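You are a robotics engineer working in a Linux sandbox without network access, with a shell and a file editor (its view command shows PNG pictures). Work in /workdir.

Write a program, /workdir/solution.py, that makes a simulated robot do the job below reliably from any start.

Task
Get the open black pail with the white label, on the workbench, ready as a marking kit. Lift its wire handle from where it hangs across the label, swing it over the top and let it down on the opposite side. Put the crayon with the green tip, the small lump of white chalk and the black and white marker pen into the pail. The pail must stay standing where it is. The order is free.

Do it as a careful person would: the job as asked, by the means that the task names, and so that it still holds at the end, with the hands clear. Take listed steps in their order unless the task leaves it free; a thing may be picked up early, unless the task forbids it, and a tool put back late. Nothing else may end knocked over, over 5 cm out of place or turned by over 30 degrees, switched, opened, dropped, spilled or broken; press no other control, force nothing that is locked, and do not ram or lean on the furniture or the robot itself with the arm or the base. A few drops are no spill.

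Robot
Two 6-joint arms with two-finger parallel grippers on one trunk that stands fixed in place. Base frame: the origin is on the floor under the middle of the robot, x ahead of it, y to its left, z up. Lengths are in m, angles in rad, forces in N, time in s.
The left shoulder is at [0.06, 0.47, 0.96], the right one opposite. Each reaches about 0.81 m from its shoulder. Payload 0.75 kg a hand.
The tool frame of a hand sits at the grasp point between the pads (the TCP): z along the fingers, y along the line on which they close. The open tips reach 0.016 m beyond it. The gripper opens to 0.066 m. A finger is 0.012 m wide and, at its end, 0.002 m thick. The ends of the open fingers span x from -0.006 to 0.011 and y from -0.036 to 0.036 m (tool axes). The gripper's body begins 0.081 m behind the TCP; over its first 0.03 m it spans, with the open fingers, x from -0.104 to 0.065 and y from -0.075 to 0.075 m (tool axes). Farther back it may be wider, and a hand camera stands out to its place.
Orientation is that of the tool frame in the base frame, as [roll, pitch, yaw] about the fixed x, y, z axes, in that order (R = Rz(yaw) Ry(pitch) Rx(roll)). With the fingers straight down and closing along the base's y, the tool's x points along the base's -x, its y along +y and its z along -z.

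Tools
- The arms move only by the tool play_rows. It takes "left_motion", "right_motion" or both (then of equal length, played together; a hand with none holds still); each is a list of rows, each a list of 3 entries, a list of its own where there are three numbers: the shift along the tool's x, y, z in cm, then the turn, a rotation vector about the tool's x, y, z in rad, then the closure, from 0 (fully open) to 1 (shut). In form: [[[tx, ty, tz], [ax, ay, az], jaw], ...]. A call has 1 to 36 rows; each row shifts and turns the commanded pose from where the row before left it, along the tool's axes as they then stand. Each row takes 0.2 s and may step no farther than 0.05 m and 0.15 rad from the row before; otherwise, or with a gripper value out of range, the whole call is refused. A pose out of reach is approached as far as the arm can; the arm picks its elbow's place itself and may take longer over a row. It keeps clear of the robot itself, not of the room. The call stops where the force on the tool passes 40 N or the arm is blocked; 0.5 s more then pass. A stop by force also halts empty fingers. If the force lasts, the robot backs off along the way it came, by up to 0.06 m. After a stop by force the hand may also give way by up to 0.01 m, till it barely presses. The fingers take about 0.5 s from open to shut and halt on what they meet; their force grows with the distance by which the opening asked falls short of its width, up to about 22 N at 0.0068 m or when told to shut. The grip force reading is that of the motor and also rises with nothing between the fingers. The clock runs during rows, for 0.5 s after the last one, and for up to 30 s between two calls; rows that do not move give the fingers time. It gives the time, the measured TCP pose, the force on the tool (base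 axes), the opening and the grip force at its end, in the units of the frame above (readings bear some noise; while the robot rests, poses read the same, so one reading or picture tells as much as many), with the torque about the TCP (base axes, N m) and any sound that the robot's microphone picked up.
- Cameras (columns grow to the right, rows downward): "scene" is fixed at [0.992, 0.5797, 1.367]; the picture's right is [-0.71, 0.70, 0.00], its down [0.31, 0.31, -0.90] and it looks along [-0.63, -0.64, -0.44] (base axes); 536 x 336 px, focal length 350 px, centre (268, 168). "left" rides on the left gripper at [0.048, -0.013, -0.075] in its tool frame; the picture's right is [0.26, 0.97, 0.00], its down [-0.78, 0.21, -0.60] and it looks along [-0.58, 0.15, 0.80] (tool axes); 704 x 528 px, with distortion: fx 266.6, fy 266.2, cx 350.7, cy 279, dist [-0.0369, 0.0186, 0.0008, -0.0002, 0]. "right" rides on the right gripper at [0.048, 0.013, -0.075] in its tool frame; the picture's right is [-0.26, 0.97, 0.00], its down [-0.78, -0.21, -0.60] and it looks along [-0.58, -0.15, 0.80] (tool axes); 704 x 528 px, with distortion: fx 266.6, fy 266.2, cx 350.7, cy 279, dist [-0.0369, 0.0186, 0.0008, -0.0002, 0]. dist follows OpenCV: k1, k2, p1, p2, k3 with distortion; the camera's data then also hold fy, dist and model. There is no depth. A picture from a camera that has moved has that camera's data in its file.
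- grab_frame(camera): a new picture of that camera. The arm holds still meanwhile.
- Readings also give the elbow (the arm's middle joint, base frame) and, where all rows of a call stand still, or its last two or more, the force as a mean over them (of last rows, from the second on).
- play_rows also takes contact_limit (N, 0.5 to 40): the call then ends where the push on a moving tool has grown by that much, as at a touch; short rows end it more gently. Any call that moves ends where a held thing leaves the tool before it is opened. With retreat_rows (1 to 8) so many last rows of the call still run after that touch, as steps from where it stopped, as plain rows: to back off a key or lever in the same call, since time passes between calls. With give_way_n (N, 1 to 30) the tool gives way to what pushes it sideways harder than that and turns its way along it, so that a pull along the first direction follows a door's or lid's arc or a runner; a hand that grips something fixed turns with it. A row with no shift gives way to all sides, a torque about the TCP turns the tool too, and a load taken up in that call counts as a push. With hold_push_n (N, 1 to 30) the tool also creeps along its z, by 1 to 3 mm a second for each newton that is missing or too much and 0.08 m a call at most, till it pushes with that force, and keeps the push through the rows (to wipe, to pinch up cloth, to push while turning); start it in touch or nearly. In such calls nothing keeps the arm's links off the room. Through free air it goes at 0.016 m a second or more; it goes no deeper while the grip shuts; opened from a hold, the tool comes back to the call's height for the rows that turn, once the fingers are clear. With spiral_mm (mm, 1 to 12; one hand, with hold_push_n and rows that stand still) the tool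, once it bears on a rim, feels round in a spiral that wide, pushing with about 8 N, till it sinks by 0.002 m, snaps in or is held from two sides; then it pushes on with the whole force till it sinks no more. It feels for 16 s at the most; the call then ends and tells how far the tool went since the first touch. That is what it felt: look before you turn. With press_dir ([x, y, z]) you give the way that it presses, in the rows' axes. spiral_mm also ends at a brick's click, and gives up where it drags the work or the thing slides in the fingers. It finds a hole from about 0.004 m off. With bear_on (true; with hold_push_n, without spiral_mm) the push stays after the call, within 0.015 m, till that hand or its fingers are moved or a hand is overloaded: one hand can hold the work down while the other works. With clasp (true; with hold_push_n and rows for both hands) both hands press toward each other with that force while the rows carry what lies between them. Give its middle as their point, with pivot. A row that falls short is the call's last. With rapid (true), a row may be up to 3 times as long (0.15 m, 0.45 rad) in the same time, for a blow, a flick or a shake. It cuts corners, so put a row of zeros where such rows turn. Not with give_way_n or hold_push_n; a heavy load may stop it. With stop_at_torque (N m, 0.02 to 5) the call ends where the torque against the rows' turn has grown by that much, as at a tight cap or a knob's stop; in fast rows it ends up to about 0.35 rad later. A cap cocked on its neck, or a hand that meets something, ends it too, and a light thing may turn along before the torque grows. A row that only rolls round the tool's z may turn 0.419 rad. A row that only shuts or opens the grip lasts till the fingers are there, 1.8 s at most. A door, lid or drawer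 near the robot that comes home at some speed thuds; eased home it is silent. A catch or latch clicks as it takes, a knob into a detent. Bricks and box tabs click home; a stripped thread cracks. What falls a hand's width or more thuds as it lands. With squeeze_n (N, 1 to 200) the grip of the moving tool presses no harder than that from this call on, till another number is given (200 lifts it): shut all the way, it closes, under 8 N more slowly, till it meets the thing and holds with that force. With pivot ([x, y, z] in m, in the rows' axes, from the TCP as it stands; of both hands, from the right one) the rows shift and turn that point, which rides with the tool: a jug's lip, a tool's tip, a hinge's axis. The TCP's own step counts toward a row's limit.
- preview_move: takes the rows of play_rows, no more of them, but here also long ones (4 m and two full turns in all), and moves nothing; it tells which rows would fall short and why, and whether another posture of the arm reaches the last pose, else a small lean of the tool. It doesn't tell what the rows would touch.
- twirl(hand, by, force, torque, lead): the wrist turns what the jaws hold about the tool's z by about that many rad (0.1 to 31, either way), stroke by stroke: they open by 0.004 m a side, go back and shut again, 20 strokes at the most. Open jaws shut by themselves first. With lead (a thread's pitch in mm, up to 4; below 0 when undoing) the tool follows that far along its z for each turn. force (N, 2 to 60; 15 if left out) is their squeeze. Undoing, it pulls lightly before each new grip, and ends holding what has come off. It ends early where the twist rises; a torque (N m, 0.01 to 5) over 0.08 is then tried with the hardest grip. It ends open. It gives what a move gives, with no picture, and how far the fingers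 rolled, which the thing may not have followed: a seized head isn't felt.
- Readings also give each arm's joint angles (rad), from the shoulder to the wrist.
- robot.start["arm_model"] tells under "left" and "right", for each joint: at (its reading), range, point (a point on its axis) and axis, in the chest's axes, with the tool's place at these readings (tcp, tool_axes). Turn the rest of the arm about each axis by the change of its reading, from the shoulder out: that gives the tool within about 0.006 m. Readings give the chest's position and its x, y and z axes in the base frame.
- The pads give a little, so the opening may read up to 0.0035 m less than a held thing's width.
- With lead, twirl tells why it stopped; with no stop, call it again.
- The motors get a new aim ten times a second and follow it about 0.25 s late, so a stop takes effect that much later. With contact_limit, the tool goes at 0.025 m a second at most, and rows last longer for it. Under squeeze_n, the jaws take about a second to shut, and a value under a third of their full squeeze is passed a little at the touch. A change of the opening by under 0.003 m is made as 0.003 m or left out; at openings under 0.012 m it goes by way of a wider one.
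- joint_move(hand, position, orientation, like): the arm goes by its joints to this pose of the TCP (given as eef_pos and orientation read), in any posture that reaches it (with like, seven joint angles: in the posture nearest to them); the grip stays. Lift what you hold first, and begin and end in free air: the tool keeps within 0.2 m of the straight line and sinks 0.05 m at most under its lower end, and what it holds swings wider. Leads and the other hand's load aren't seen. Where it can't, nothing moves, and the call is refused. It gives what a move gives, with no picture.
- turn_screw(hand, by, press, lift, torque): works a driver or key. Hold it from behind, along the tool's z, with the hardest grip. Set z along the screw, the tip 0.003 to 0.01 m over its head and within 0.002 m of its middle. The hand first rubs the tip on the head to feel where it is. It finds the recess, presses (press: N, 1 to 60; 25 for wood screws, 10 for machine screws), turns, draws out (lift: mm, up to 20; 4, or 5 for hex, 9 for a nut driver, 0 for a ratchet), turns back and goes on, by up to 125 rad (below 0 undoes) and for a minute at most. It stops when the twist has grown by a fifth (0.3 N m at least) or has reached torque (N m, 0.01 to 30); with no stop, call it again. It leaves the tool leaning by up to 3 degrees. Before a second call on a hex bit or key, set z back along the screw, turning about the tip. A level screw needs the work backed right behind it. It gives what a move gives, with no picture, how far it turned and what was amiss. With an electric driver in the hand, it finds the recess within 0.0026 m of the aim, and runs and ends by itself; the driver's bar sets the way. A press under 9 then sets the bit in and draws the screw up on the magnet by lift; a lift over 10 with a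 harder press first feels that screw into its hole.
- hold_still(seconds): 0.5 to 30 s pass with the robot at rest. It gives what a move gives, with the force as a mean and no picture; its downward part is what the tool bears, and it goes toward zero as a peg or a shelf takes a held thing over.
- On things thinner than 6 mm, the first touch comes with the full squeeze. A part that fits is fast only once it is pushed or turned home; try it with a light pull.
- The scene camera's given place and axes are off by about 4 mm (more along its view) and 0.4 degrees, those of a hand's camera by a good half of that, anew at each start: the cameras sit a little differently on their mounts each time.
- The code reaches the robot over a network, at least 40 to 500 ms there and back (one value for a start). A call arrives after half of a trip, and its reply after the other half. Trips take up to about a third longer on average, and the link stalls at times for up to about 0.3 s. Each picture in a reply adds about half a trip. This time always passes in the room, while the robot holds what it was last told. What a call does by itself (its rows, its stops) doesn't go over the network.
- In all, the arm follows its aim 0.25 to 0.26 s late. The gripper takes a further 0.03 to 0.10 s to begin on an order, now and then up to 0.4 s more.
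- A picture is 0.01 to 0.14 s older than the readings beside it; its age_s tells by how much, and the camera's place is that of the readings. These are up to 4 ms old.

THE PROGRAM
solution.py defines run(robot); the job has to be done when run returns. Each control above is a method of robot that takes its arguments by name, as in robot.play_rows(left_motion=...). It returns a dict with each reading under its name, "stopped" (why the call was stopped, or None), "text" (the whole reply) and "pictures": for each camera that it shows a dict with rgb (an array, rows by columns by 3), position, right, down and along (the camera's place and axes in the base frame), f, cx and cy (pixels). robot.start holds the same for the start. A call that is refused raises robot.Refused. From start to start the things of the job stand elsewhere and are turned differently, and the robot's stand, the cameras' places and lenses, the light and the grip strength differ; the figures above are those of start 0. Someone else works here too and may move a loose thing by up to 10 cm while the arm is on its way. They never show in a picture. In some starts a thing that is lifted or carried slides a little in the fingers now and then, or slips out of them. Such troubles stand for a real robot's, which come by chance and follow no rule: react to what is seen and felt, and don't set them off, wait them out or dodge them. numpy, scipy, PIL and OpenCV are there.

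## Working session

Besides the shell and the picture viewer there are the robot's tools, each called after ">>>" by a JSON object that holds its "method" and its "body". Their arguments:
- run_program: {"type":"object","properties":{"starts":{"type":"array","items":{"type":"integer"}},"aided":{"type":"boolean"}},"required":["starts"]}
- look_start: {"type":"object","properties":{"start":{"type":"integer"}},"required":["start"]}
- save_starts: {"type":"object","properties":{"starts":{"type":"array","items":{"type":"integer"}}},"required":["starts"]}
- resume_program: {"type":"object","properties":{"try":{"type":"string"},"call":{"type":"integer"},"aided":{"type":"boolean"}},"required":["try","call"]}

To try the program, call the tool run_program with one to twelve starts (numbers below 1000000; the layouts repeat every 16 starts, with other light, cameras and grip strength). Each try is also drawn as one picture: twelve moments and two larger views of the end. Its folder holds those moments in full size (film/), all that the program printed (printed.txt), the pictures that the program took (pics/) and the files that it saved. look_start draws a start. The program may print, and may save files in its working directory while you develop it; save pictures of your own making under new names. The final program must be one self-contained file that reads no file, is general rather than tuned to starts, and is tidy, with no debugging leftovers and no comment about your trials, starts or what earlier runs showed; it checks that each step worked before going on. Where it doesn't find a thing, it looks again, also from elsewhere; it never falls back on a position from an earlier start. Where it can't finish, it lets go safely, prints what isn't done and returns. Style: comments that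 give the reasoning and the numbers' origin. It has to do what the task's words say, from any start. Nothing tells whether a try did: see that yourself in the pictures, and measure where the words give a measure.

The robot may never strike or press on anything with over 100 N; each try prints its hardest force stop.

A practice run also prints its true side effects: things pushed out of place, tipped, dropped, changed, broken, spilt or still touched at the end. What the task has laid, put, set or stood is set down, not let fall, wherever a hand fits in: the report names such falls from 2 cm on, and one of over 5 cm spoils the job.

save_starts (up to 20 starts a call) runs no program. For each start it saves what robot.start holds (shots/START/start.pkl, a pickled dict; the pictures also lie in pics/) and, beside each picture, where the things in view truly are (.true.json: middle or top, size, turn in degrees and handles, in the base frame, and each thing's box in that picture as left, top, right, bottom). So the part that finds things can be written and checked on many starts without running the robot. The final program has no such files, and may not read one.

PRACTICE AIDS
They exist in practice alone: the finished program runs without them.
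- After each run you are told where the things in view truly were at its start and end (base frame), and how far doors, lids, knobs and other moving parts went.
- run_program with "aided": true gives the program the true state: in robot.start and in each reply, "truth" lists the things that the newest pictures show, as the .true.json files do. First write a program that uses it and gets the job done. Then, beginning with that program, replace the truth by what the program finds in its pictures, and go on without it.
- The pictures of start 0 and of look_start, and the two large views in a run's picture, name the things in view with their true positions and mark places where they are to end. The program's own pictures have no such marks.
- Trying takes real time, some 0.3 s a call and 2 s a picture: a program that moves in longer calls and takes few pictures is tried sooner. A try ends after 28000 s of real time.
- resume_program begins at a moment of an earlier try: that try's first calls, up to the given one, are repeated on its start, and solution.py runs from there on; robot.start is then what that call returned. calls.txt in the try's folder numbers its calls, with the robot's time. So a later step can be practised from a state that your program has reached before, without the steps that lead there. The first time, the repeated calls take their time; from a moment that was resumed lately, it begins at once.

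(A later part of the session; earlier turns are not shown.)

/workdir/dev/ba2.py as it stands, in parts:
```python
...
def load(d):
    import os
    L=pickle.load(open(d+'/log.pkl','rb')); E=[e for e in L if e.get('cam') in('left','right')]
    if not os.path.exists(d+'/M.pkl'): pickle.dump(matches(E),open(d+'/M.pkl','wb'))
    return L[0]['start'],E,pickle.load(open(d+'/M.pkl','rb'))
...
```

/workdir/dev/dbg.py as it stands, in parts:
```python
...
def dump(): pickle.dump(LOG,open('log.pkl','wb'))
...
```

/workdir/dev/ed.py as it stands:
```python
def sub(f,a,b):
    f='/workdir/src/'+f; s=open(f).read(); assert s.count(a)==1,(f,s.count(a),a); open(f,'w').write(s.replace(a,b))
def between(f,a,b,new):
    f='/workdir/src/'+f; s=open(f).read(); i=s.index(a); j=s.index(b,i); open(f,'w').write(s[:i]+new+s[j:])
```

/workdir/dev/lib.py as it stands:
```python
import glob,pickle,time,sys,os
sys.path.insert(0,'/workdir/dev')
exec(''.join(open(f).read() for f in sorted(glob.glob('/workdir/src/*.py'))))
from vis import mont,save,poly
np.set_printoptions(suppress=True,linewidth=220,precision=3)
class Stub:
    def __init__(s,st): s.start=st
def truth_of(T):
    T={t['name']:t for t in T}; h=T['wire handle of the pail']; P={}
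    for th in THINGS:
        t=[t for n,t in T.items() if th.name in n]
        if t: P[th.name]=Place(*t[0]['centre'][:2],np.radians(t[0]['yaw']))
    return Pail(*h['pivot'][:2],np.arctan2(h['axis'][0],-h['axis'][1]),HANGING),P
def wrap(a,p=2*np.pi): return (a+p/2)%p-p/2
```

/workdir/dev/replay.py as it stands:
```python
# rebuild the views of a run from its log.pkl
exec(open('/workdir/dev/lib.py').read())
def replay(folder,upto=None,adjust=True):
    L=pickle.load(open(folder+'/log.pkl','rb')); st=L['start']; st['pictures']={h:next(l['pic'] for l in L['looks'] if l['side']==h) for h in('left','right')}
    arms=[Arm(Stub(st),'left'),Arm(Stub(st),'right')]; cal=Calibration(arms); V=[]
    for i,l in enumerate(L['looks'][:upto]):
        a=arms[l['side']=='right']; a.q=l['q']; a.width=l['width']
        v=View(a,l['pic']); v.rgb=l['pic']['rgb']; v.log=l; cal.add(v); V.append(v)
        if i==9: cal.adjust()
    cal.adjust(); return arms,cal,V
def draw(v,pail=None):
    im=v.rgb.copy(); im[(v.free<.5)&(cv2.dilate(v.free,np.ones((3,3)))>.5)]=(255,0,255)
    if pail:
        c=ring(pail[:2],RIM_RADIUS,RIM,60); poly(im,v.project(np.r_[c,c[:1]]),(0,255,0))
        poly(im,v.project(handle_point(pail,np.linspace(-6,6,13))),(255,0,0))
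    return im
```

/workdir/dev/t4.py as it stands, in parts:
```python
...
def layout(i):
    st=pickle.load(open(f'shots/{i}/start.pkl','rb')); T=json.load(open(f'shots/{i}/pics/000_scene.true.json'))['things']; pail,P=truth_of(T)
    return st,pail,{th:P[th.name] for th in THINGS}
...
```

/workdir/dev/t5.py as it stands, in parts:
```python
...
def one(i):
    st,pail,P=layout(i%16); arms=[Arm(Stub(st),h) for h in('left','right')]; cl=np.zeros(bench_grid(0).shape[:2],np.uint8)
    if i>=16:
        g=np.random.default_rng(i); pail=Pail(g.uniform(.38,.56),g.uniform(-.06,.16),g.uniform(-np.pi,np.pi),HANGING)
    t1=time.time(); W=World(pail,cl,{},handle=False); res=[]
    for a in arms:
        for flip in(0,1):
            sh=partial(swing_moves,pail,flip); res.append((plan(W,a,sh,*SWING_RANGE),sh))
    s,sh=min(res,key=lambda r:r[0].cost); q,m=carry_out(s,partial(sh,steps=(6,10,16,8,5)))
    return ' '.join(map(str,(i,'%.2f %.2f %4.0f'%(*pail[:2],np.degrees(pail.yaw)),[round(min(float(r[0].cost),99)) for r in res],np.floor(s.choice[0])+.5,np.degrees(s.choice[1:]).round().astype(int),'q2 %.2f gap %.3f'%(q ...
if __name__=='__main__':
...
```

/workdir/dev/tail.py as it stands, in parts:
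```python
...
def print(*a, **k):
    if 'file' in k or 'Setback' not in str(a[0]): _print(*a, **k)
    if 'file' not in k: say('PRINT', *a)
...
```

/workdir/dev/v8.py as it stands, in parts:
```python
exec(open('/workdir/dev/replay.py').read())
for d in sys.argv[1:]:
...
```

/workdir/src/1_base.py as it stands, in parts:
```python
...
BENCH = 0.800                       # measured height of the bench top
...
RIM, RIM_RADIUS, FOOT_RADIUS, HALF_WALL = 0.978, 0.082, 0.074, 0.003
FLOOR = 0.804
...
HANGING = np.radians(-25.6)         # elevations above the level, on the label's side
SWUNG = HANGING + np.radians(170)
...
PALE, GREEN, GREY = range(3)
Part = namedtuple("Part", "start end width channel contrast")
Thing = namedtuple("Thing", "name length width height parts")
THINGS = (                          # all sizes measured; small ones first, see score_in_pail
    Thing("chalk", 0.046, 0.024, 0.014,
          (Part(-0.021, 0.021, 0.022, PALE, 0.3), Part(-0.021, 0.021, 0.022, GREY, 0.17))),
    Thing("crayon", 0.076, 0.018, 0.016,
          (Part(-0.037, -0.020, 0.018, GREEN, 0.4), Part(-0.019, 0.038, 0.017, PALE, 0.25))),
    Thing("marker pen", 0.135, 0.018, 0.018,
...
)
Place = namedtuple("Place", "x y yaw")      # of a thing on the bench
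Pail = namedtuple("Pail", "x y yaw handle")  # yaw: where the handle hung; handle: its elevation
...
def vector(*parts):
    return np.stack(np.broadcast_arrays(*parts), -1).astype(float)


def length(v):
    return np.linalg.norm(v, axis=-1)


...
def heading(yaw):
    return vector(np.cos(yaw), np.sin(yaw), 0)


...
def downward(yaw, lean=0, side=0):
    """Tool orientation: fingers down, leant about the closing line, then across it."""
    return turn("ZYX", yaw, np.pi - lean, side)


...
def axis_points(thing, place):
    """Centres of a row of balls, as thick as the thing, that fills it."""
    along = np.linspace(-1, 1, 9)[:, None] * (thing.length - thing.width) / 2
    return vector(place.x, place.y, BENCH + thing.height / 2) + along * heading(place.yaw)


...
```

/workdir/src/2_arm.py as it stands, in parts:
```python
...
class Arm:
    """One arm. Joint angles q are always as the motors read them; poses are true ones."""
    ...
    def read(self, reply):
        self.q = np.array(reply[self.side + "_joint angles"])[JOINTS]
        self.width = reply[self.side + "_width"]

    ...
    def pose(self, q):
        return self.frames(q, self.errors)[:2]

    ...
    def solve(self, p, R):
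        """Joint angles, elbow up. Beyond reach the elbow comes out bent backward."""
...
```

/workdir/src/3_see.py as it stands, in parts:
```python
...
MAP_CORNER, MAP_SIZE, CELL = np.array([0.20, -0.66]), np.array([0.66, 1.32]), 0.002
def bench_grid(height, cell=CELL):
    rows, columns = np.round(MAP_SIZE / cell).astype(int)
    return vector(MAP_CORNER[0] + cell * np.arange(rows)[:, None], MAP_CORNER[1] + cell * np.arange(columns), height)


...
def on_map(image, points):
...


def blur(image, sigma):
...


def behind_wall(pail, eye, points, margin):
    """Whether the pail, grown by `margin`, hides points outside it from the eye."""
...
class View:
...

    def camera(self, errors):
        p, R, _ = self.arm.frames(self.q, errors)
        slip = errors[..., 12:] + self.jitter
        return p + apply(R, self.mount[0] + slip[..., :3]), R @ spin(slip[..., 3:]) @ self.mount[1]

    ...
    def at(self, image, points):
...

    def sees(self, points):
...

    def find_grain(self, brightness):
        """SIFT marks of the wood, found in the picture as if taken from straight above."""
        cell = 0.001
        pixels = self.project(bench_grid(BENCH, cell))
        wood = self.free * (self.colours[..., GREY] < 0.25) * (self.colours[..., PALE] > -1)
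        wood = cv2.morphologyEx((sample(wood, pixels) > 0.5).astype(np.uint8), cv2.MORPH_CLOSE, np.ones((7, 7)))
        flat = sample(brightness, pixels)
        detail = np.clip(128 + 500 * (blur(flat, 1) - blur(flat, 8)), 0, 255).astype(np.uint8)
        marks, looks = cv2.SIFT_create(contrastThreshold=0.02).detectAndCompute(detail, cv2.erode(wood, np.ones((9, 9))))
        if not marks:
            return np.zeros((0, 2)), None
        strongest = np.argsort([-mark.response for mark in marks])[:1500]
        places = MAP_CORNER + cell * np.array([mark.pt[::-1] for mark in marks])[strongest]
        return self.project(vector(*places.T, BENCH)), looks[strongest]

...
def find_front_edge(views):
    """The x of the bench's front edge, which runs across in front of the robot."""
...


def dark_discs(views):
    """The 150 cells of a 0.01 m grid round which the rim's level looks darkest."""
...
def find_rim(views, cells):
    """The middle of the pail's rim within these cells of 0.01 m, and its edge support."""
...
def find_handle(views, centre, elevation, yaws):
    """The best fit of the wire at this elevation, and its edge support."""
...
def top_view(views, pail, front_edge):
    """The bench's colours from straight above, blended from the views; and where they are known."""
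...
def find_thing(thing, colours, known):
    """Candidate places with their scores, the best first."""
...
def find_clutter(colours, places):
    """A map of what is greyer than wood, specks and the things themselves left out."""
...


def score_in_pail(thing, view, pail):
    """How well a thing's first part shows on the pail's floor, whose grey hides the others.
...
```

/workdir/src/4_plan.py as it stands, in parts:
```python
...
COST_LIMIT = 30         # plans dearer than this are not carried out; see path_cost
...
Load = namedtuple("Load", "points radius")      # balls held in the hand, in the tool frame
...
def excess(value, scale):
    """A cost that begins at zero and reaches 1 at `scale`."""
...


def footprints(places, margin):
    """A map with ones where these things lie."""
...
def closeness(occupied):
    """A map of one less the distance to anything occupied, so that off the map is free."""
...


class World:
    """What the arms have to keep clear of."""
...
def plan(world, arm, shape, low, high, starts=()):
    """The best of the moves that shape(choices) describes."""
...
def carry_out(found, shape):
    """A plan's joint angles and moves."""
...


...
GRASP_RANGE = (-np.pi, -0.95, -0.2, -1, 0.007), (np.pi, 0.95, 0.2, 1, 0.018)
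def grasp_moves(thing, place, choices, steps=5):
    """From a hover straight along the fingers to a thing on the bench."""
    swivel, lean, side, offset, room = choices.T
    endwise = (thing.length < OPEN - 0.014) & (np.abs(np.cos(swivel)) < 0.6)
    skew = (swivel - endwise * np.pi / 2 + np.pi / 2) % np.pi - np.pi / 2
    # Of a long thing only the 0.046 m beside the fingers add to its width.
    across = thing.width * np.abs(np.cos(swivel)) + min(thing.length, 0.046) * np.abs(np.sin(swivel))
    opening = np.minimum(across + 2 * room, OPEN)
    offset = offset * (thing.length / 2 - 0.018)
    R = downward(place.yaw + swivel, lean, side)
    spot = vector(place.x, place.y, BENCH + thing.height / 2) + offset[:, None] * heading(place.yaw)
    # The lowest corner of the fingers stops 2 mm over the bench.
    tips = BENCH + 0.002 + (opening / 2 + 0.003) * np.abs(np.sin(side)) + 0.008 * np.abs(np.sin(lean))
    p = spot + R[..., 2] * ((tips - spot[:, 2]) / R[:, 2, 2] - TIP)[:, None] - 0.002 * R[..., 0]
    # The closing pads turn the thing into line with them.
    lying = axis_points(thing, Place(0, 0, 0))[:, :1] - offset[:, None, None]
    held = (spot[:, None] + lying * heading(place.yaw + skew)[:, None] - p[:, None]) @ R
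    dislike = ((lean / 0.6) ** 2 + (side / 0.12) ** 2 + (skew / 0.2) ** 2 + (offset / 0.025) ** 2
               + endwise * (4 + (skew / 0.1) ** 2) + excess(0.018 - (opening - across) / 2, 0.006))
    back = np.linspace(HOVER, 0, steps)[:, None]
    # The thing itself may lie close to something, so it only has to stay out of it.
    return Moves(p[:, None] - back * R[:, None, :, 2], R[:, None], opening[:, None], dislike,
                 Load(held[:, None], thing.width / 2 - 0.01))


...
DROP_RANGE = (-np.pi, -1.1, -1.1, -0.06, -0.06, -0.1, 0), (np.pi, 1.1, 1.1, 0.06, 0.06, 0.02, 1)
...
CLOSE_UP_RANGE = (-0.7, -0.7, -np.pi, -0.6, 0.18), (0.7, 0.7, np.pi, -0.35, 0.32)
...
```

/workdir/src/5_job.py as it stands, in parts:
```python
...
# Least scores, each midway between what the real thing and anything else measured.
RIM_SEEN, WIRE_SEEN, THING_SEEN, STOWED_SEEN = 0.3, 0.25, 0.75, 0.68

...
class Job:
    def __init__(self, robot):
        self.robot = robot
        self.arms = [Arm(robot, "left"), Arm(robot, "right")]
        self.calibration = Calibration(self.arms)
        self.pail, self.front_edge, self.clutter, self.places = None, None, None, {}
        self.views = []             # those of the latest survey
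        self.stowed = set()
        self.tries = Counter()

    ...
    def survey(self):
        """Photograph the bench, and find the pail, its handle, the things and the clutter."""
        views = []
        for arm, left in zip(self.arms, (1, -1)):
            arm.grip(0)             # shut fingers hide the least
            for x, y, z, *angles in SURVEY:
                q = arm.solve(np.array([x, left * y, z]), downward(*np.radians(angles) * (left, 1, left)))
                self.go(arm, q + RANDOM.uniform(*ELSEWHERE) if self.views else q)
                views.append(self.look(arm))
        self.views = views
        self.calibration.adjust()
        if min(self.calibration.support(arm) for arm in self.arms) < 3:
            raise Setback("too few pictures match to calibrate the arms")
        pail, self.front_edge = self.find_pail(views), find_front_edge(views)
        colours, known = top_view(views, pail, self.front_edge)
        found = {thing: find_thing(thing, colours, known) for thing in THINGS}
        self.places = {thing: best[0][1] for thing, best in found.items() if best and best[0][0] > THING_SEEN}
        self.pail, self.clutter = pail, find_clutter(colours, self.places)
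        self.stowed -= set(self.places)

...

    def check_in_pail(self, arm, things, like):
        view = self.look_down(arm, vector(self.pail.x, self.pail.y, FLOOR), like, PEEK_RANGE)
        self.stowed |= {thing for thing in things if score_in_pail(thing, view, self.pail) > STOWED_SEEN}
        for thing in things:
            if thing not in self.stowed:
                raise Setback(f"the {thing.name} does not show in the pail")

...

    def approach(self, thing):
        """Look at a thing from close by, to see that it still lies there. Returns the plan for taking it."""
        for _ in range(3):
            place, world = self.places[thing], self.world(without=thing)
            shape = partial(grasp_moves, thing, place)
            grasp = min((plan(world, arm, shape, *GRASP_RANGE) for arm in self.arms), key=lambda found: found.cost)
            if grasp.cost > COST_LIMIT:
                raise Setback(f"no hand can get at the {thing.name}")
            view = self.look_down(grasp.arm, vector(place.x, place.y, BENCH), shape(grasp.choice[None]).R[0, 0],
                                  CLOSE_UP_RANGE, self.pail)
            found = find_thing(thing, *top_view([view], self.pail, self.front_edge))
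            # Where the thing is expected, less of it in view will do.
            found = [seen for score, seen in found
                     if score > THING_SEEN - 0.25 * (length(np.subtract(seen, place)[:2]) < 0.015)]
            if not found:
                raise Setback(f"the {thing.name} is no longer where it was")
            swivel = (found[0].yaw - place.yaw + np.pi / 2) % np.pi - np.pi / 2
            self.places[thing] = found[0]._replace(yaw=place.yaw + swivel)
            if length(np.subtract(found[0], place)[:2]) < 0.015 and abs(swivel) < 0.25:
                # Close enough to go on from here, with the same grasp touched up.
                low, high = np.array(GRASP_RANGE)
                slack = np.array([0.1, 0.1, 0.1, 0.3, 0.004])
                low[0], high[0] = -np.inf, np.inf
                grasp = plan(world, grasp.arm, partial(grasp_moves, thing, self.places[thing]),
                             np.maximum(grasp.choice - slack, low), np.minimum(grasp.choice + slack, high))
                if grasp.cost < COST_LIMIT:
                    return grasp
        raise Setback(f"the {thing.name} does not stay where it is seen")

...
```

```bash
cd /workdir; free -m; for s in 44 35 32; do d=runs/023_start$s; echo == $d; ls $d | tr '\n' ' '; echo; tail -c 400 $d/printed.txt; tail -4 $d/out.txt | cut -c1-200; tail -2 $d/calls.txt | cut -c1-200; done; ls runs | grep 023; ls -la --time-style=full-iso runs/023_*/calls.txt | awk '{print $7,$9}'; cat /sys/fs/cgroup/memory.max /sys/fs/cgroup/memory.events 2>/dev/null; df -h /workdir /tmp | tail -2
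```

```text
               total        used        free      shared  buff/cache   available
Mem:            3984         297        3759          13         105        3687
Swap:              0           0           0
== runs/023_start44
calls.txt film film.png out.txt pics printed.txt solution.py 
  228 heard : thud
  231   follow retrace call 93 miss [-0.5  0.3  1.9] 0.3deg w 0.0542
  231 plan sight l 3.9 [-0.09 -0.13  1.63 -0.55  0.31]
  234 inpail marker 0.99
98 245.2 s play_rows
99 245.6 s grab_frame
== runs/023_start35
calls.txt film film.png out.txt pics printed.txt solution.py 
  142 plan sight r 4.7 [ 0.13 -0.15  0.57 -0.34  0.31]
  148 inpail crayon 0.90
  148 plan grasp l 0.0 [-3.14  0.05  0.    0.03  0.02]
  148 plan sight l 2.0 [-0.05 -0.11  1.07 -0.6   0.18]
60 159.1 s play_rows
61 159.5 s grab_frame
== runs/023_start32
calls.txt film film.png out.txt pics printed.txt solution.py 
  181   follow release call 71 miss [-0.2 -0.4 -1.5] 0.5deg w 0.0160
  185   follow retrace call 73 miss [ 0.4  0.2 -0.2] 0.5deg w 0.0541
  185 plan sight l 3.2 [-0.04  0.03 -2.26 -0.06  0.31]
  187 inpail marker 0.97
78 199.7 s play_rows
79 199.7 s grab_frame
023_start32
023_start33
023_start34
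023_start35
023_start37
023_start38
023_start42
023_start43
023_start44
023_start45
023_start46
023_start47
00:00:00.000000000 runs/023_start32/calls.txt
00:00:00.000000000 runs/023_start33/calls.txt
00:00:00.000000000 runs/023_start34/calls.txt
00:00:00.000000000 runs/023_start35/calls.txt
00:00:00.000000000 runs/023_start37/calls.txt
00:00:00.000000000 runs/023_start38/calls.txt
00:00:00.000000000 runs/023_start42/calls.txt
00:00:00.000000000 runs/023_start43/calls.txt
00:00:00.000000000 runs/023_start44/calls.txt
00:00:00.000000000 runs/023_start47/calls.txt
/dev/vda        252G  4.1G   78G   5% /
/dev/vda        252G  4.1G   78G   5% /
```

```bash
cd /workdir; python3 dev/sum.py runs/023_start{42,43,44,47,35,37,38,33,32,34} 2>&1 | cut -c1-260
```

```text
== 023_start42 477 real 1215 s
  rim 0.57 one 0.31 0.33 0.26 | wire 10/-26:0.42 10/-26:0.40 10/144:0.14 11/-26:0.42 11/144:0.14 1/-26:0.28 10/-26:-0.04 10/144:0.57 | inpail 0.90 0.88 0.93
  things low [0.62, 0.62, 0.62, 0.87] false [0.55, 0.58] grips 0.0223 0.0175 0.0161 0.0034 0.0000 | plans drr7.6 drr7.8 drl6.3 swr4.4 swr5.0
== 023_start43 436 real 1180 s
  rim 0.57 one 0.26 0.31 0.25 | wire 10/-26:0.49 10/-26:0.48 10/144:0.21 11/-26:0.51 11/144:0.20 1/-26:0.39 10/-26:0.04 10/144:0.49 | inpail 0.97 0.90 1.00
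  things low [0.61, 0.61, 0.85, 0.87] false [0.5, 0.51] grips 0.0219 0.0174 0.0161 0.0034 0.0000 | plans drr5.2 grl28.8 drr5.5 drl6.2 swl6.6 swl9.5 swr7.5
== 023_start44 234 inpail marker 0.99
  rim 0.63 one 0.33 0.28 | wire 10/-26:0.48 10/-26:0.45 10/144:0.13 | inpail 0.91 0.99
  things low [0.62, 0.62, 0.73, 0.81] false [0.5, 0.68] grips 0.0000 0.0175 0.0162 | plans drr6.5 drr6.9 drl6.2
   79 PRINT Setback: the chalk is not between the fingers.
== 023_start47 609 real 1349 s
  rim 0.60 one 0.20 0.37 0.24 | wire 10/-26:0.43 10/-26:0.45 10/144:0.17 10/-26:0.48 10/144:0.15 11/-26:0.50 11/144:0.15 1/-26:0.38 10/-26:0.06 10/144:0.44 | inpail 0.76 0.83 0.98
  things low [0.62, 0.62, 0.63, 0.63] false [0.63, 0.64] grips 0.0226 0.0174 0.0145 0.0162 0.0035 0.0000 | plans drr7.3 drr7.9 grl14.7 grl14.8 drl7.2 grl8.2 grl8.3 drl5.2 swl7.2 swl7.9 swr9.2 swr4.4
  miss [('retrace', '-1.  -3.4  5.2'), ('let_go', ' 2.4 -3.2 14.4'), ('swing', ' 0.3 -3.   5.4')]
   190 STOP call 69 stopped in row 4 (left hand): the held thing left the tool; the commanded pose is now the
   190 PRINT Setback: the left arm stopped in row 4 (left hand): the held thing left the tool; the commanded pose is now the measured
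== 023_start35 148 plan sight l 2.0 [-0.05 -0.11  1.07 -0.6   0.18]
  rim 0.67 one 0.23 0.31 | wire 10/-26:0.45 | inpail 0.98 0.90
  things low [0.62, 0.83, 0.85, 0.88] false [0.51, 0.52] grips 0.0221 0.0173 | plans drr5.2 drr5.2
== 023_start37 410 real 1138 s
  rim 0.56 one 0.31 0.27 0.28 | wire 10/-26:0.45 10/-26:0.43 10/144:0.16 11/-26:0.46 11/144:0.15 1/-26:0.36 10/-26:0.07 10/144:0.50 | inpail 0.96 0.91 0.99
  things low [0.61, 0.61, 0.62, 0.83] false [0.55, 0.55] grips 0.0224 0.0176 0.0160 0.0036 0.0000 | plans drl6.3 swl7.5 swl9.1
== 023_start38 466 real 1201 s
  rim 0.58 one 0.32 0.29 0.29 | wire 10/-26:0.33 10/-26:0.39 10/144:0.15 11/-26:0.39 11/144:0.15 1/-26:0.27 10/-26:0.12 10/144:0.49 | inpail 0.99 0.91 0.93
  things low [0.61, 0.61, 0.82, 0.87] false [0.53, 0.53] grips 0.0234 0.0175 0.0162 0.0034 0.0000 | plans drr5.8 drr5.4 drl6.3
== 023_start33 444 real 1195 s
  rim 0.53 one 0.35 0.22 0.28 | wire 10/-26:0.48 10/-26:0.47 10/144:0.13 11/-26:0.52 11/144:0.13 1/-26:0.46 10/-26:0.05 10/144:0.51 | inpail 0.74 0.84 0.99
  things low [0.61, 0.61, 0.62, 0.79] false [0.55, 0.6] grips 0.0209 0.0174 0.0161 0.0035 0.0000 | plans grr4.8 grr5.9 drr6.5 drr7.4 drl6.3 swl5.1 swr9.6 swr6.5
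== 023_start32 187 inpail marker 0.97
  rim 0.63 one 0.34 0.34 0.27 | wire 10/-26:0.42 | inpail 0.93 0.80 0.97
  things low [0.55, 0.85, 0.87, 0.88] false [0.54, 0.56] grips 0.0224 0.0190 0.0163 | plans drr7.4 grr5.4 grr6.2 drr6.0 drl6.2
== 023_start34 453 real 1198 s
  rim 0.57 one 0.20 0.33 0.25 | wire 10/-26:0.47 10/-26:0.49 10/144:0.15 11/-26:0.52 11/144:0.14 1/-26:0.43 10/-26:0.06 10/144:0.52 | inpail 0.98 0.82 0.98
  things low [0.62, 0.62, 0.83, 0.88] false [0.52, 0.62] grips 0.0216 0.0175 0.0161 0.0035 0.0000 | plans drr6.2 drr5.9 drl6.3 swl7.4 swr11.5 swr9.5
```

```bash
cd /workdir; grep -vE "plan (sight|drop)|rim n|wire n" runs/023_start44/out.txt | cut -c1-170 | head -22; echo; awk '$1>=150 && $1<=345' runs/023_start47/out.txt | grep -vE "plan (sight|drop)|rim n|wire n|thing (chalk|crayon)" | cut -c1-170; ls runs/023_start44/pics | head -50 | tr '\n' ' '
```

```text
   57 thing chalk [(0.81, [-1.0, -1.0]), (0.68, [202.0, -426.0]), (0.5, [71.0, 7.0])] dyaw 1
   57 thing crayon [(0.88, [-0.0, 2.0]), (0.31, [348.0, 438.0]), (0.23, [265.0, -54.0])] dyaw 2
   57 thing marker [(0.88, [-1.0, 1.0]), (0.88, [-2.0, 1.0]), (0.49, [109.0, 353.0])] dyaw -1
   57 survey edge 0.324 [5, 5] [-0.2  0.9 -0.5 -0.2  2.2 -2.2] [ 0.6  0.3 -1.2 -1.6  1.7  2.8] [-1.6  0.6  2.2] [ 1.3  2.2 -1.2] call 25
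   57 plan grasp r 0.8 [ 3.14  0.31 -0.08  0.57  0.02]
   66 thing chalk [(0.88, [-0.0, -0.0]), (0.5, [80.0, 23.0]), (0.43, [229.0, -144.0])] dyaw 0
   66 plan grasp r 0.8 [ 3.19  0.32 -0.07  0.27  0.02]
   74   follow stow call 31 miss [-0.  -0.3 -0.6] 0.5deg w 0.0626
   79   grip 0.0000
   79 PRINT Setback: the chalk is not between the fingers.
   83   follow let_go call 35 miss [-1.4  1.   0.1] 0.1deg w 0.0200
  145 thing chalk [(0.73, [-2.0, -2.0]), (0.5, [78.0, -88.0]), (0.47, [310.0, 509.0])] dyaw 0
  145 thing crayon [(0.88, [-0.0, 1.0]), (0.31, [-5.0, -370.0]), (0.23, [79.0, 609.0])] dyaw 2
  145 thing marker [(0.88, [-2.0, 1.0]), (0.88, [-2.0, 1.0]), (0.48, [110.0, 353.0])] dyaw -1
  145 survey edge 0.324 [10, 11] [-0.3  0.8 -0.5 -0.2  2.3 -2.3] [ 0.6  0.3 -1.2 -1.6  1.7  2.7] [-1.5  0.8  2.4] [ 1.2  2.5 -1.6] call 62
  145 plan grasp r 0.0 [ 3.14 -0.   -0.    0.    0.02]
  158 thing crayon [(0.95, [-1.0, 3.0]), (0.2, [2.0, -1.0]), (0.16, [-40.0, 319.0])] dyaw 1
  158 plan grasp r 0.0 [ 3.14  0.   -0.    0.    0.02]
  165   follow stow call 68 miss [-0.2 -0.2  2.1] 0.3deg w 0.0544
  168   grip 0.0175
  170   follow retrace call 70 miss [ 2.3  0.9 -0.4] 0.4deg w 0.0175
  182   follow release call 73 miss [-2.4 -0.4 -3.2] 0.3deg w 0.0175

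  151   follow retrace call 56 miss [-1.  -3.4  5.2] 0.8deg w 0.0545
  154 inpail crayon 0.83
  154 plan grasp l 14.7 [ 2.7   0.48  0.2  -0.96  0.02]
  174 thing marker [(0.62, [2.0, -4.0]), (0.62, [2.0, -4.0]), (0.39, [322.0, 175.0])] dyaw -1
  174 plan grasp l 14.8 [ 2.7   0.47  0.2  -0.99  0.02]
  184   follow stow call 67 miss [ 0.7 -0.   0.3] 0.3deg w 0.0658
  188   grip 0.0145
  190 STOP call 69 stopped in row 4 (left hand): the held thing left the tool; the commanded pose is now the 
  190 PRINT Setback: the left arm stopped in row 4 (left hand): the held thing left the tool; the commanded pose is now the measured one.
  194   follow let_go call 71 miss [ 2.4 -3.2 14.4] 1.7deg w 0.0200
000_left.json 000_left.png 000_right.json 000_right.png 000_scene.json 000_scene.png 007_left.json 007_left.png 010_left.json 010_left.png 012_left.json 012_left.png 015_left.json 015_left.png 017_left.json 017_left.png 023_right.json 023_right.png 025_right.json 025_right.png 028_right.json 028_right.png 031_right.json 031_right.png 033_right.json 033_right.png 037_right.json 037_right.png 055_left.json 055_left.png 058_left.json 058_left.png 060_left.json 060_left.png 063_left.json 063_left.png 065_left.json 065_left.png 071_right.json 071_right.png 073_right.json 073_right.png 076_right.json 076_right.png 078_right.json 078_right.png 081_right.json 081_right.png 085_right.json 085_right.png 
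```

```bash
cd /workdir; cat > /tmp/m.py <<'E'
import resource,sys,glob
src=''.join(open(f).read() for f in sorted(glob.glob('/workdir/src/*.py')))
exec(open('/workdir/dev/replay.py').read())
for d in sys.argv[1:]:
    res=[]
    for cell,b1,b2,k1,k2 in ((.001,1,8,7,9),(.0015,.7,5.3,5,7),(.0015,.5,5.3,5,7),(.002,.4,4,3,5)):
        s=src.replace('cell = 0.001','cell = %g'%cell).replace('blur(flat, 1) - blur(flat, 8)','blur(flat, %g) - blur(flat, %g)'%(b1,b2)).replace('np.ones((7, 7)))\n        flat','np.ones((%d, %d)))\n        flat'%(k1,k1)).replace('cv2.erode(wood, np.ones((9, 9)))','cv2.erode(wood, np.ones((%d, %d)))'%(k2,k2))
        exec(s); t=time.time(); arms,cal,V=replay(d,10); t=time.time()-t
        c,sc=find_rim(V,dark_discs(V)); pail,ws=find_handle(V,c,HANGING,np.radians(np.arange(0,360,2)))
        T=V[0].log['truth']; tp,P=truth_of(T.values()); col,kn=top_view(V,pail,.25)
        F=np.array([find_thing(th,col,kn)[0][1][:2] for th in THINGS if th.name in P]+[pail[:2]]); G=np.array([P[th.name][:2] for th in THINGS if th.name in P]+[tp[:2]]); e=(F-G)*1e3
        # where each arm would go for the pail's top and a bench point, relative to the pail
        tips=np.array([a.pose(ref.solve(np.array(p),downward(0,.3)))[0]-(*pail[:2],0) for a,ref in zip(arms,res[0][0] if res else arms) for p in ((.45,.05,1.),(.5,.25*a.shoulder[1]/.47,.81))])
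        res.append((arms,tips))
        print(d[-7:],cell,b1,'links',len(cal.links),sum(len(l[2]) for l in cal.links),'rim %.2f wire %.2f'%(sc,ws),'scatter %.1f'%np.sqrt(((e-e.mean(0))**2).sum(1).mean()),'tcp diff',(length(tips-res[0][1])*1e3).round(1),'t %.1f'%t,flush=True)
E
OMP_NUM_THREADS=1 python3 /tmp/m.py runs/023_start{42,43,47,38} > /tmp/a.txt 2>&1 & OMP_NUM_THREADS=1 python3 /tmp/m.py runs/023_start{37,34} runs/018_start{0,9} > /tmp/b.txt 2>&1; wait; cat /tmp/a.txt /tmp/b.txt
```

```text
start42 0.001 1 links 27 1131 rim 0.59 wire 0.42 scatter 2.4 tcp diff [0. 0. 0. 0.] t 4.2
start42 0.0015 0.7 links 28 1208 rim 0.60 wire 0.42 scatter 2.3 tcp diff [0.5 0.5 0.7 0.5] t 2.6
start42 0.0015 0.5 links 27 1182 rim 0.60 wire 0.42 scatter 2.4 tcp diff [0.3 0.3 0.6 0.2] t 2.6
start42 0.002 0.4 links 25 852 rim 0.59 wire 0.42 scatter 2.2 tcp diff [0.6 0.6 1.1 1.4] t 1.7
start43 0.001 1 links 28 1362 rim 0.60 wire 0.49 scatter 2.3 tcp diff [0. 0. 0. 0.] t 3.6
start43 0.0015 0.7 links 29 1345 rim 0.61 wire 0.49 scatter 2.3 tcp diff [0.2 0.1 0.8 0.6] t 2.2
start43 0.0015 0.5 links 28 1329 rim 0.60 wire 0.49 scatter 2.3 tcp diff [0.4 0.3 0.8 0.5] t 2.3
start43 0.002 0.4 links 27 1078 rim 0.60 wire 0.49 scatter 2.3 tcp diff [0.3 0.3 0.9 0.9] t 1.5
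start47 0.001 1 links 26 1340 rim 0.60 wire 0.43 scatter 1.6 tcp diff [0. 0. 0. 0.] t 3.2
start47 0.0015 0.7 links 27 1352 rim 0.60 wire 0.43 scatter 1.6 tcp diff [0.3 0.3 0.5 0.3] t 2.0
start47 0.0015 0.5 links 28 1331 rim 0.60 wire 0.43 scatter 1.6 tcp diff [0.3 0.3 0.5 0.5] t 2.1
start47 0.002 0.4 links 23 1160 rim 0.60 wire 0.43 scatter 1.5 tcp diff [0.3 0.2 0.6 0.2] t 1.4
start38 0.001 1 links 28 1205 rim 0.62 wire 0.33 scatter 1.6 tcp diff [0. 0. 0. 0.] t 3.3
start38 0.0015 0.7 links 28 1204 rim 0.62 wire 0.33 scatter 1.5 tcp diff [0.1 0.3 0.6 0.4] t 2.0
start38 0.0015 0.5 links 27 1227 rim 0.62 wire 0.33 scatter 1.5 tcp diff [0.4 0.5 0.7 0.3] t 2.1
start38 0.002 0.4 links 26 1081 rim 0.62 wire 0.33 scatter 1.5 tcp diff [0.3 0.3 0.3 0.3] t 1.4
start37 0.001 1 links 24 1247 rim 0.62 wire 0.45 scatter 1.5 tcp diff [0. 0. 0. 0.] t 3.9
start37 0.0015 0.7 links 25 1284 rim 0.62 wire 0.45 scatter 1.6 tcp diff [0.3 0.1 0.4 0.3] t 2.5
start37 0.0015 0.5 links 25 1241 rim 0.62 wire 0.45 scatter 1.6 tcp diff [0.5 0.4 0.4 0.3] t 2.5
start37 0.002 0.4 links 24 1097 rim 0.62 wire 0.45 scatter 1.4 tcp diff [0.6 0.4 0.3 0.3] t 1.7
start34 0.001 1 links 27 1377 rim 0.62 wire 0.47 scatter 2.2 tcp diff [0. 0. 0. 0.] t 3.4
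start34 0.0015 0.7 links 27 1321 rim 0.63 wire 0.48 scatter 2.0 tcp diff [0.7 0.4 0.4 0.2] t 2.0
start34 0.0015 0.5 links 26 1324 rim 0.62 wire 0.47 scatter 2.2 tcp diff [0.5 0.5 0.7 0.3] t 2.3
start34 0.002 0.4 links 27 1216 rim 0.63 wire 0.48 scatter 1.9 tcp diff [0.4 0.2 0.3 0.2] t 1.5
_start0 0.001 1 links 22 1056 rim 0.64 wire 0.40 scatter 3.1 tcp diff [0. 0. 0. 0.] t 3.5
_start0 0.0015 0.7 links 24 1113 rim 0.65 wire 0.39 scatter 2.7 tcp diff [2.8 2.7 1.4 1.8] t 1.9
_start0 0.0015 0.5 links 23 1175 rim 0.65 wire 0.39 scatter 2.4 tcp diff [2.2 1.8 0.4 1.1] t 2.2
_start0 0.002 0.4 links 20 923 rim 0.65 wire 0.40 scatter 3.0 tcp diff [0.7 0.8 0.5 0.3] t 1.5
_start9 0.001 1 links 25 1327 rim 0.60 wire 0.37 scatter 1.9 tcp diff [0. 0. 0. 0.] t 3.8
_start9 0.0015 0.7 links 25 1299 rim 0.60 wire 0.37 scatter 1.9 tcp diff [0.5 0.4 0.3 0.4] t 2.2
_start9 0.0015 0.5 links 24 1250 rim 0.60 wire 0.37 scatter 1.9 tcp diff [0.7 0.6 0.3 0.3] t 2.3
_start9 0.002 0.4 links 24 1127 rim 0.61 wire 0.37 scatter 1.9 tcp diff [0.6 0.3 0.6 0.3] t 1.5
```

```bash
cd /workdir; cat > /tmp/e.py <<'E'
import sys; sys.path.insert(0,'/workdir/dev')
from ed import *
sub('3_see.py','''        cell = 0.001
''','''        cell = 0.0015       # about one pixel, seen from 0.4 m
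''')
sub('3_see.py','cv2.MORPH_CLOSE, np.ones((7, 7)))','cv2.MORPH_CLOSE, np.ones((5, 5)))')
sub('3_see.py','blur(flat, 1) - blur(flat, 8)','blur(flat, 0.7) - blur(flat, 5.3)')
sub('3_see.py','cv2.erode(wood, np.ones((9, 9)))','cv2.erode(wood, np.ones((7, 7)))')
sub('3_see.py','''    def camera(self, errors):''','''    def forget(self):
        """Keep only what calibration needs: the rest takes 9 MB a picture."""
        self.free = self.colours = self.edges = None

    def camera(self, errors):''')
sub('5_job.py','''        views = []
        for arm, left''','''        for view in self.calibration.views:
            view.forget()
        views = []
        for arm, left''')
sub('4_plan.py','''    dislike = ((lean / 0.6) ** 2 + (side / 0.12) ** 2 + (skew / 0.2) ** 2 + (offset / 0.025) ** 2
               + endwise * (4 + (skew / 0.1) ** 2) + excess(0.018 - (opening - across) / 2, 0.006))
''','''    # A round thing is squeezed out downward unless the higher finger ends below its middle.
    higher = tips - 0.008 * np.abs(np.sin(lean)) + thing.width / 2 * np.abs(np.sin(side))
    dislike = ((lean / 0.6) ** 2 + (side / 0.12) ** 2 + (skew / 0.2) ** 2 + (offset / 0.025) ** 2
               + endwise * (4 + (skew / 0.1) ** 2) + excess(0.018 - (opening - across) / 2, 0.006)
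               + excess(higher - spot[:, 2] + 0.002, 0.001))
''')
E
python3 /tmp/e.py
cat > dev/maps.py <<'E'
# cache top views of every survey / close-up in the logs: dev/cache/<run>.pkl
exec(open('/workdir/dev/replay.py').read())
os.makedirs('/workdir/dev/cache',exist_ok=True)
for d in sys.argv[1:]:
    if not os.path.exists(d+'/log.pkl'): continue
    arms,cal,V=replay(d); out=[]; i=0; pail=None
    while i<len(V):
        who=V[i].log['caller']
        if who[-2]=='survey':
            S=V[i:i+10]; i+=10; c,sc=find_rim(S,dark_discs(S))
            pail=max((find_handle(S,c,e,np.radians(np.arange(0,360,2))) for e in (HANGING,SWUNG)),key=lambda f:f[1])[0]; fe=find_front_edge(S); kind='survey'
        elif 'approach' in who: S=[V[i]]; i+=1; kind='close'
        else: i+=1; continue
        col,kn=top_view(S,pail,fe); g=bench_grid(BENCH+.012); tot=0; ws=0
        for v in S:
            w=(v.sees(g)&~behind_wall(pail,v.eye,g,.003))*length(g-v.eye)**-4; tot=tot+w[...,None]*v.at(v.rgb,g); ws=ws+w
        out.append(dict(kind=kind,col=col.astype(np.float16),kn=kn>0,rgb=(tot/np.maximum(ws,1e-9)[...,None]).astype(np.uint8),pail=tuple(pail),fe=fe,truth=S[-1].log['truth']))
    pickle.dump(out,open('/workdir/dev/cache/'+d.split('/')[-1]+'.pkl','wb'))
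E
(OMP_NUM_THREADS=1 python3 dev/maps.py runs/023_* & OMP_NUM_THREADS=1 python3 dev/maps.py runs/018_* ; wait) 2>&1 | tail -5
cat > dev/t6.py <<'E'
exec(open('/workdir/dev/lib.py').read())
rows=[]
for f in sorted(glob.glob('dev/cache/*.pkl')):
    M=pickle.load(open(f,'rb')); P=truth_of(M[0]['truth'].values())[1]
    for k,m in enumerate(M):
        col,kn=m['col'].astype(np.float32),np.float32(m['kn']); Q=truth_of(m['truth'].values())[1]
        for th in THINGS:
            seen=[]
            for s,p in find_thing(th,col,kn):
                if any(length(np.subtract(p,o)[:2])<.02 for o in seen): continue
                seen.append(p); true=any(th.name in X and length(np.subtract(p,X[th.name])[:2])<.02 for X in (P,Q))
                c=((np.array(p[:2])-MAP_CORNER)/CELL).round().astype(int)+40; im=np.pad(m['rgb'],((40,40),(40,40),(0,0)))[c[0]-25:c[0]+25,c[1]-25:c[1]+25]
                rows.append((th.name,m['kind'],true,s,p,im,f[-11:-4],k))
for th in THINGS:
    for kind in('survey','close'):
        R=[r for r in rows if r[:2]==(th.name,kind)]
        print(th.name,kind,'true',np.sort([r[3] for r in R if r[2]])[:8].round(2),'false',np.sort([r[3] for r in R if not r[2]])[::-1][:8].round(2))
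F=sorted([r for r in rows if r[0]=='chalk' and not r[2]],key=lambda r:-r[3])[:20]+sorted([r for r in rows if r[0]=='chalk' and r[2]],key=lambda r:r[3])[:10]
I=[]
for r in F:
    im=cv2.resize(r[5],None,fx=2.6,fy=2.6,interpolation=cv2.INTER_CUBIC); cv2.putText(im,'%.2f %s'%(r[3],r[1][0]),(2,12),0,.42,(0,255,0) if r[2] else (255,0,0),1); cv2.putText(im,'%.2f %.2f'%r[4][:2],(2,126),0,.42,(0,0,255),1); I.append(im)
cv2.imwrite('m.png',np.vstack([np.hstack(I[i:i+10]) for i in (0,10,20)])[...,::-1])
E
python3 dev/t6.py
```

```text
chalk survey true [0.79 0.81 0.84 0.85 0.85 0.86 0.86 0.86] false [0.63 0.58 0.58 0.58 0.57 0.57 0.56 0.56]
chalk close true [0.83 0.84 0.86 0.86 0.87 0.87 0.88 0.88] false [0.67 0.63 0.61 0.6  0.59 0.58 0.58 0.58]
crayon survey true [0.83 0.87 0.87 0.88 0.89 0.9  0.9  0.9 ] false [0.43 0.41 0.39 0.38 0.37 0.37 0.36 0.36]
crayon close true [0.61 0.62 0.62 0.62 0.62 0.9  0.92 0.94] false [0.4  0.39 0.36 0.34 0.32 0.32 0.29 0.28]
marker pen survey true [0.84 0.87 0.87 0.88 0.88 0.88 0.88 0.89] false [0.49 0.48 0.48 0.48 0.48 0.48 0.48 0.48]
marker pen close true [0.56 0.61 0.61 0.61 0.61 0.61 0.61 0.61] false [0.48 0.48 0.47 0.47 0.47 0.47 0.47 0.47]
```

View /workdir/m.png

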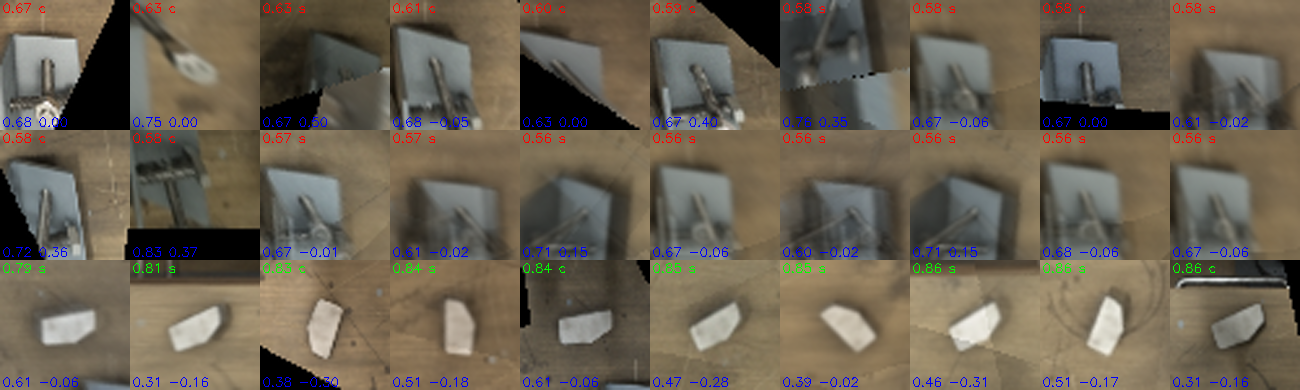

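```bash
cd /workdir; cat > /tmp/e.py <<'E'
import sys; sys.path.insert(0,'/workdir/dev')
from ed import *
between('1_base.py','Thing = namedtuple(','Place = namedtuple','''# `seen` is the least score that counts, midway between what the thing measured when partly
# hidden and what anything else did. The end of a steel bracket comes close to the chalk.
Thing = namedtuple("Thing", "name length width height seen parts")
THINGS = (                          # all sizes measured; small ones first, see score_in_pail
    Thing("chalk", 0.046, 0.024, 0.014, 0.70,
          (Part(-0.021, 0.021, 0.022, PALE, 0.3), Part(-0.021, 0.021, 0.022, GREY, 0.17))),
    Thing("crayon", 0.076, 0.018, 0.016, 0.55,
          (Part(-0.037, -0.020, 0.018, GREEN, 0.4), Part(-0.019, 0.038, 0.017, PALE, 0.25))),
    Thing("marker pen", 0.135, 0.018, 0.018, 0.55,
          (Part(-0.059, 0.020, 0.018, PALE, 0.4), Part(-0.067, 0.067, 0.019, GREY, 0.2))),
)
''')
sub('5_job.py','RIM_SEEN, WIRE_SEEN, THING_SEEN, STOWED_SEEN = 0.3, 0.25, 0.75, 0.68','RIM_SEEN, WIRE_SEEN, STOWED_SEEN = 0.3, 0.25, 0.68')
sub('5_job.py','''        self.places = {thing: best[0][1] for thing, best in found.items() if best and best[0][0] > THING_SEEN}
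''','''        # What was seen in the pail is only believed to lie outside it if it shows plainly.
        self.places = {thing: best[0][1] for thing, best in found.items()
                       if best and best[0][0] > (0.75 if thing in self.stowed else thing.seen)}
''')
sub('5_job.py','THING_SEEN - 0.25 * (','thing.seen - 0.05 * (')
E
python3 /tmp/e.py
cat > /tmp/p.py <<'E'
exec(open('/workdir/dev/replay.py').read())
for d in sys.argv[1:]:
    if not os.path.exists(d+'/log.pkl'): continue
    arms,cal,V=replay(d); S=V[:10]; c,sc=find_rim(S,dark_discs(S)); pail=Pail(*c,0,HANGING)
    print(d[-7:],[[round(float(score_in_pail(th,v,pail)),2) for th in THINGS] for v in V if 'check_in_pail' in v.log['caller']],flush=True)
E
(OMP_NUM_THREADS=1 python3 /tmp/p.py runs/023_* & OMP_NUM_THREADS=1 python3 /tmp/p.py runs/018_* ; wait) 2>&1
cat > dev/t7.py <<'E'
# how often is a thing that was moved by up to 10 cm beyond the grasp planner?
from t4 import *
from multiprocessing import Pool
files=sorted(glob.glob('dev/cache/*.pkl'))
def one(i):
    g=np.random.default_rng(i); f=files[i%len(files)]; m=pickle.load(open(f,'rb'))[0]; n=int(f.split('start')[1][:-4])%16
    st,_,_=layout(n); arms=[Arm(Stub(st),h) for h in('left','right')]; pail=Pail(*m['pail']); col,kn=m['col'].astype(np.float32),np.float32(m['kn'])
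    P={th:find_thing(th,col,kn)[0][1] for th in THINGS}; cl=find_clutter(col,P); th=THINGS[g.integers(3)]; rest={k:v for k,v in P.items() if k is not th}; near=closeness(cl|footprints(rest,0))
    while True:
        pl=Place(*(np.array(P[th][:2])+g.uniform(.05,.1)*heading(g.uniform(0,7))[:2]),P[th].yaw+g.uniform(-.5,.5)); A=axis_points(th,pl)
        gp=length(A[:,:2]-pail[:2]).min()-FOOT_RADIUS-th.width/2; gc=(1-on_map(near,A)).min()-th.width/2
        if gp>.005 and gc>.005 and A[:,0].min()>m['fe']+.015: break
    W=World(pail,cl,rest); sh=partial(grasp_moves,th,pl); b=min((plan(W,a,sh,*GRASP_RANGE) for a in arms),key=lambda p:p.cost)
    D=min(length(np.array(pl[:2])-a.shoulder[:2]) for a in arms); d=v=np.inf
    if b.cost<COST_LIMIT:
        q,mv=carry_out(b,sh); d=plan(World(pail,cl,rest,hollow=True),b.arm,partial(drop_moves,pail,Load(mv.load.points[0,0],th.width/2),mv.opening.item(),mv.R[0,0]),*DROP_RANGE).cost
        v=plan(World(pail,cl,{**rest,th:pl}),b.arm,partial(sight_moves,vector(pl.x,pl.y,BENCH),b.arm.mount,mv.R[0,0],pail),*CLOSE_UP_RANGE).cost
    return i,n,th.name[:6],*np.round(pl,2),round(gp*1e3),round(gc*1e3),round(D,2),round(min(b.cost,999),1),round(min(d,999),1),round(min(v,999),1)
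if __name__=='__main__':
    R=Pool(2).map(one,range(int(sys.argv[1]))); pickle.dump(R,open('/tmp/t7.pkl','wb'))
    print('n',len(R),'bad',sum(max(r[-3:])>COST_LIMIT for r in R),'grasp>12',sum(r[-3]>12 for r in R))
    for r in sorted(R,key=lambda r:r[6]):
        if max(r[-3:])>22: print(*r)
E
time OMP_NUM_THREADS=1 python3 dev/t7.py 200
```

```text
start33 [[0.7, 0.0, 0.48], [0.85, 0.84, 0.76], [0.78, 0.86, 0.99]]
_start0 [[0.9, 0.0, 0.53], [0.77, 0.78, 0.52], [0.87, 0.62, 0.97]]
start34 [[0.98, 0.0, 0.43], [0.98, 0.82, 0.83], [0.91, 0.67, 0.98]]
_start1 [[0.94, 0.0, 0.44], [0.94, 0.92, 0.96], [0.79, 0.88, 0.97]]
start37 [[0.95, 0.0, 0.67], [0.96, 0.91, 0.79], [0.99, 0.88, 0.99]]
_start4 [[0.96, 0.0, 0.56], [0.86, 0.85, 0.75], [0.9, 0.81, 0.96]]
start38 [[0.99, 0.0, 0.7], [0.99, 0.91, 0.69], [0.82, 0.0, 0.92]]
_start7 [[0.98, 0.0, 0.53], [0.96, 0.84, 0.88], [0.98, 0.84, 0.99]]
_start8 [[0.99, 0.0, 0.5], [0.73, 0.89, 0.81], [0.85, 0.89, 0.98]]
start42 [[0.91, 0.0, 0.54], [0.97, 0.88, 0.76], [0.83, 0.89, 0.93]]
_start9 [[0.95, 0.0, 0.65], [0.96, 0.91, 0.79], [0.96, 0.88, 0.98]]
start43 [[0.97, 0.0, 0.55], [0.74, 0.9, 0.89], [0.9, 0.88, 1.0]]
start47 [[0.76, 0.0, 0.58], [0.91, 0.83, 0.88], [0.95, 0.88, 0.98]]
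n 200 bad 0 grasp>12 4
real	3m59.201s
user	7m20.442s
sys	0m32.325s
```

```bash
cd /workdir; cat > /tmp/p.py <<'E'
exec(open('/workdir/dev/replay.py').read())
os.makedirs('dev/peeks',exist_ok=True)
for d in sys.argv[1:]:
    if not os.path.exists(d+'/log.pkl'): continue
    arms,cal,V=replay(d); S=V[:10]; c,sc=find_rim(S,dark_discs(S)); g=bench_grid(FLOOR+.012); out=[]
    for v in V:
        if 'check_in_pail' in v.log['caller']: out.append((v.at(v.colours,g).astype(np.float16),v.sees(g)&(length(g[...,:2]-c)<RIM_RADIUS),v.at(v.rgb,g),c))
    pickle.dump(out,open('dev/peeks/'+d.split('/')[-1]+'.pkl','wb'))
E
(OMP_NUM_THREADS=1 python3 /tmp/p.py runs/023_* & OMP_NUM_THREADS=1 python3 /tmp/p.py runs/018_* ; wait) 2>&1
cat > /tmp/q.py <<'E'
exec(open('/workdir/dev/lib.py').read())
P=[pickle.load(open(f,'rb')) for f in sorted(glob.glob('dev/peeks/*.pkl'))]
rows=[]
for k in range(3):
    I=[]
    for p in P:
        c=((p[k][3]-MAP_CORNER)/CELL).round().astype(int); im=p[k][2]*np.where(p[k][1],1,.5)[...,None]; I.append(cv2.resize(im[c[0]-42:c[0]+42,c[1]-42:c[1]+42].astype(np.uint8),(104,104)))
    rows.append(np.hstack(I))
cv2.imwrite('m.png',np.vstack(rows)[...,::-1])
for gain,con in ((0,.4),(2,.4),(4,.4),(2,.8),(4,.8)):
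    th=THINGS[2]; th=th._replace(parts=(th.parts[0]._replace(contrast=con),)); S=np.zeros((len(P),3))
    for i,p in enumerate(P):
        for k in range(3):
            col=p[k][0].astype(np.float32); kn=p[k][1]; g=col[...,GREEN]-np.median(col[...,GREEN][kn]); col[...,PALE]-=gain*np.maximum(g,0)
            f=find_thing(th,col,np.float32(kn)); S[i,k]=f[0][0] if f else 0
    print(gain,con,'false',np.sort(S[:,:2].ravel())[::-1][:6].round(2),'true',np.sort(S[:,2])[:5].round(2))
E
python3 /tmp/q.py
```

```text
0 0.4 false [0.96 0.89 0.88 0.88 0.83 0.81] true [0.92 0.93 0.96 0.97 0.97]
2 0.4 false [0.82 0.81 0.71 0.68 0.67 0.67] true [0.92 0.93 0.97 0.97 0.98]
4 0.4 false [0.83 0.81 0.71 0.69 0.69 0.67] true [0.92 0.94 0.96 0.97 0.98]
2 0.8 false [0.62 0.62 0.53 0.53 0.52 0.51] true [0.75 0.77 0.83 0.84 0.86]
4 0.8 false [0.63 0.62 0.53 0.53 0.53 0.52] true [0.75 0.77 0.83 0.85 0.85]
```

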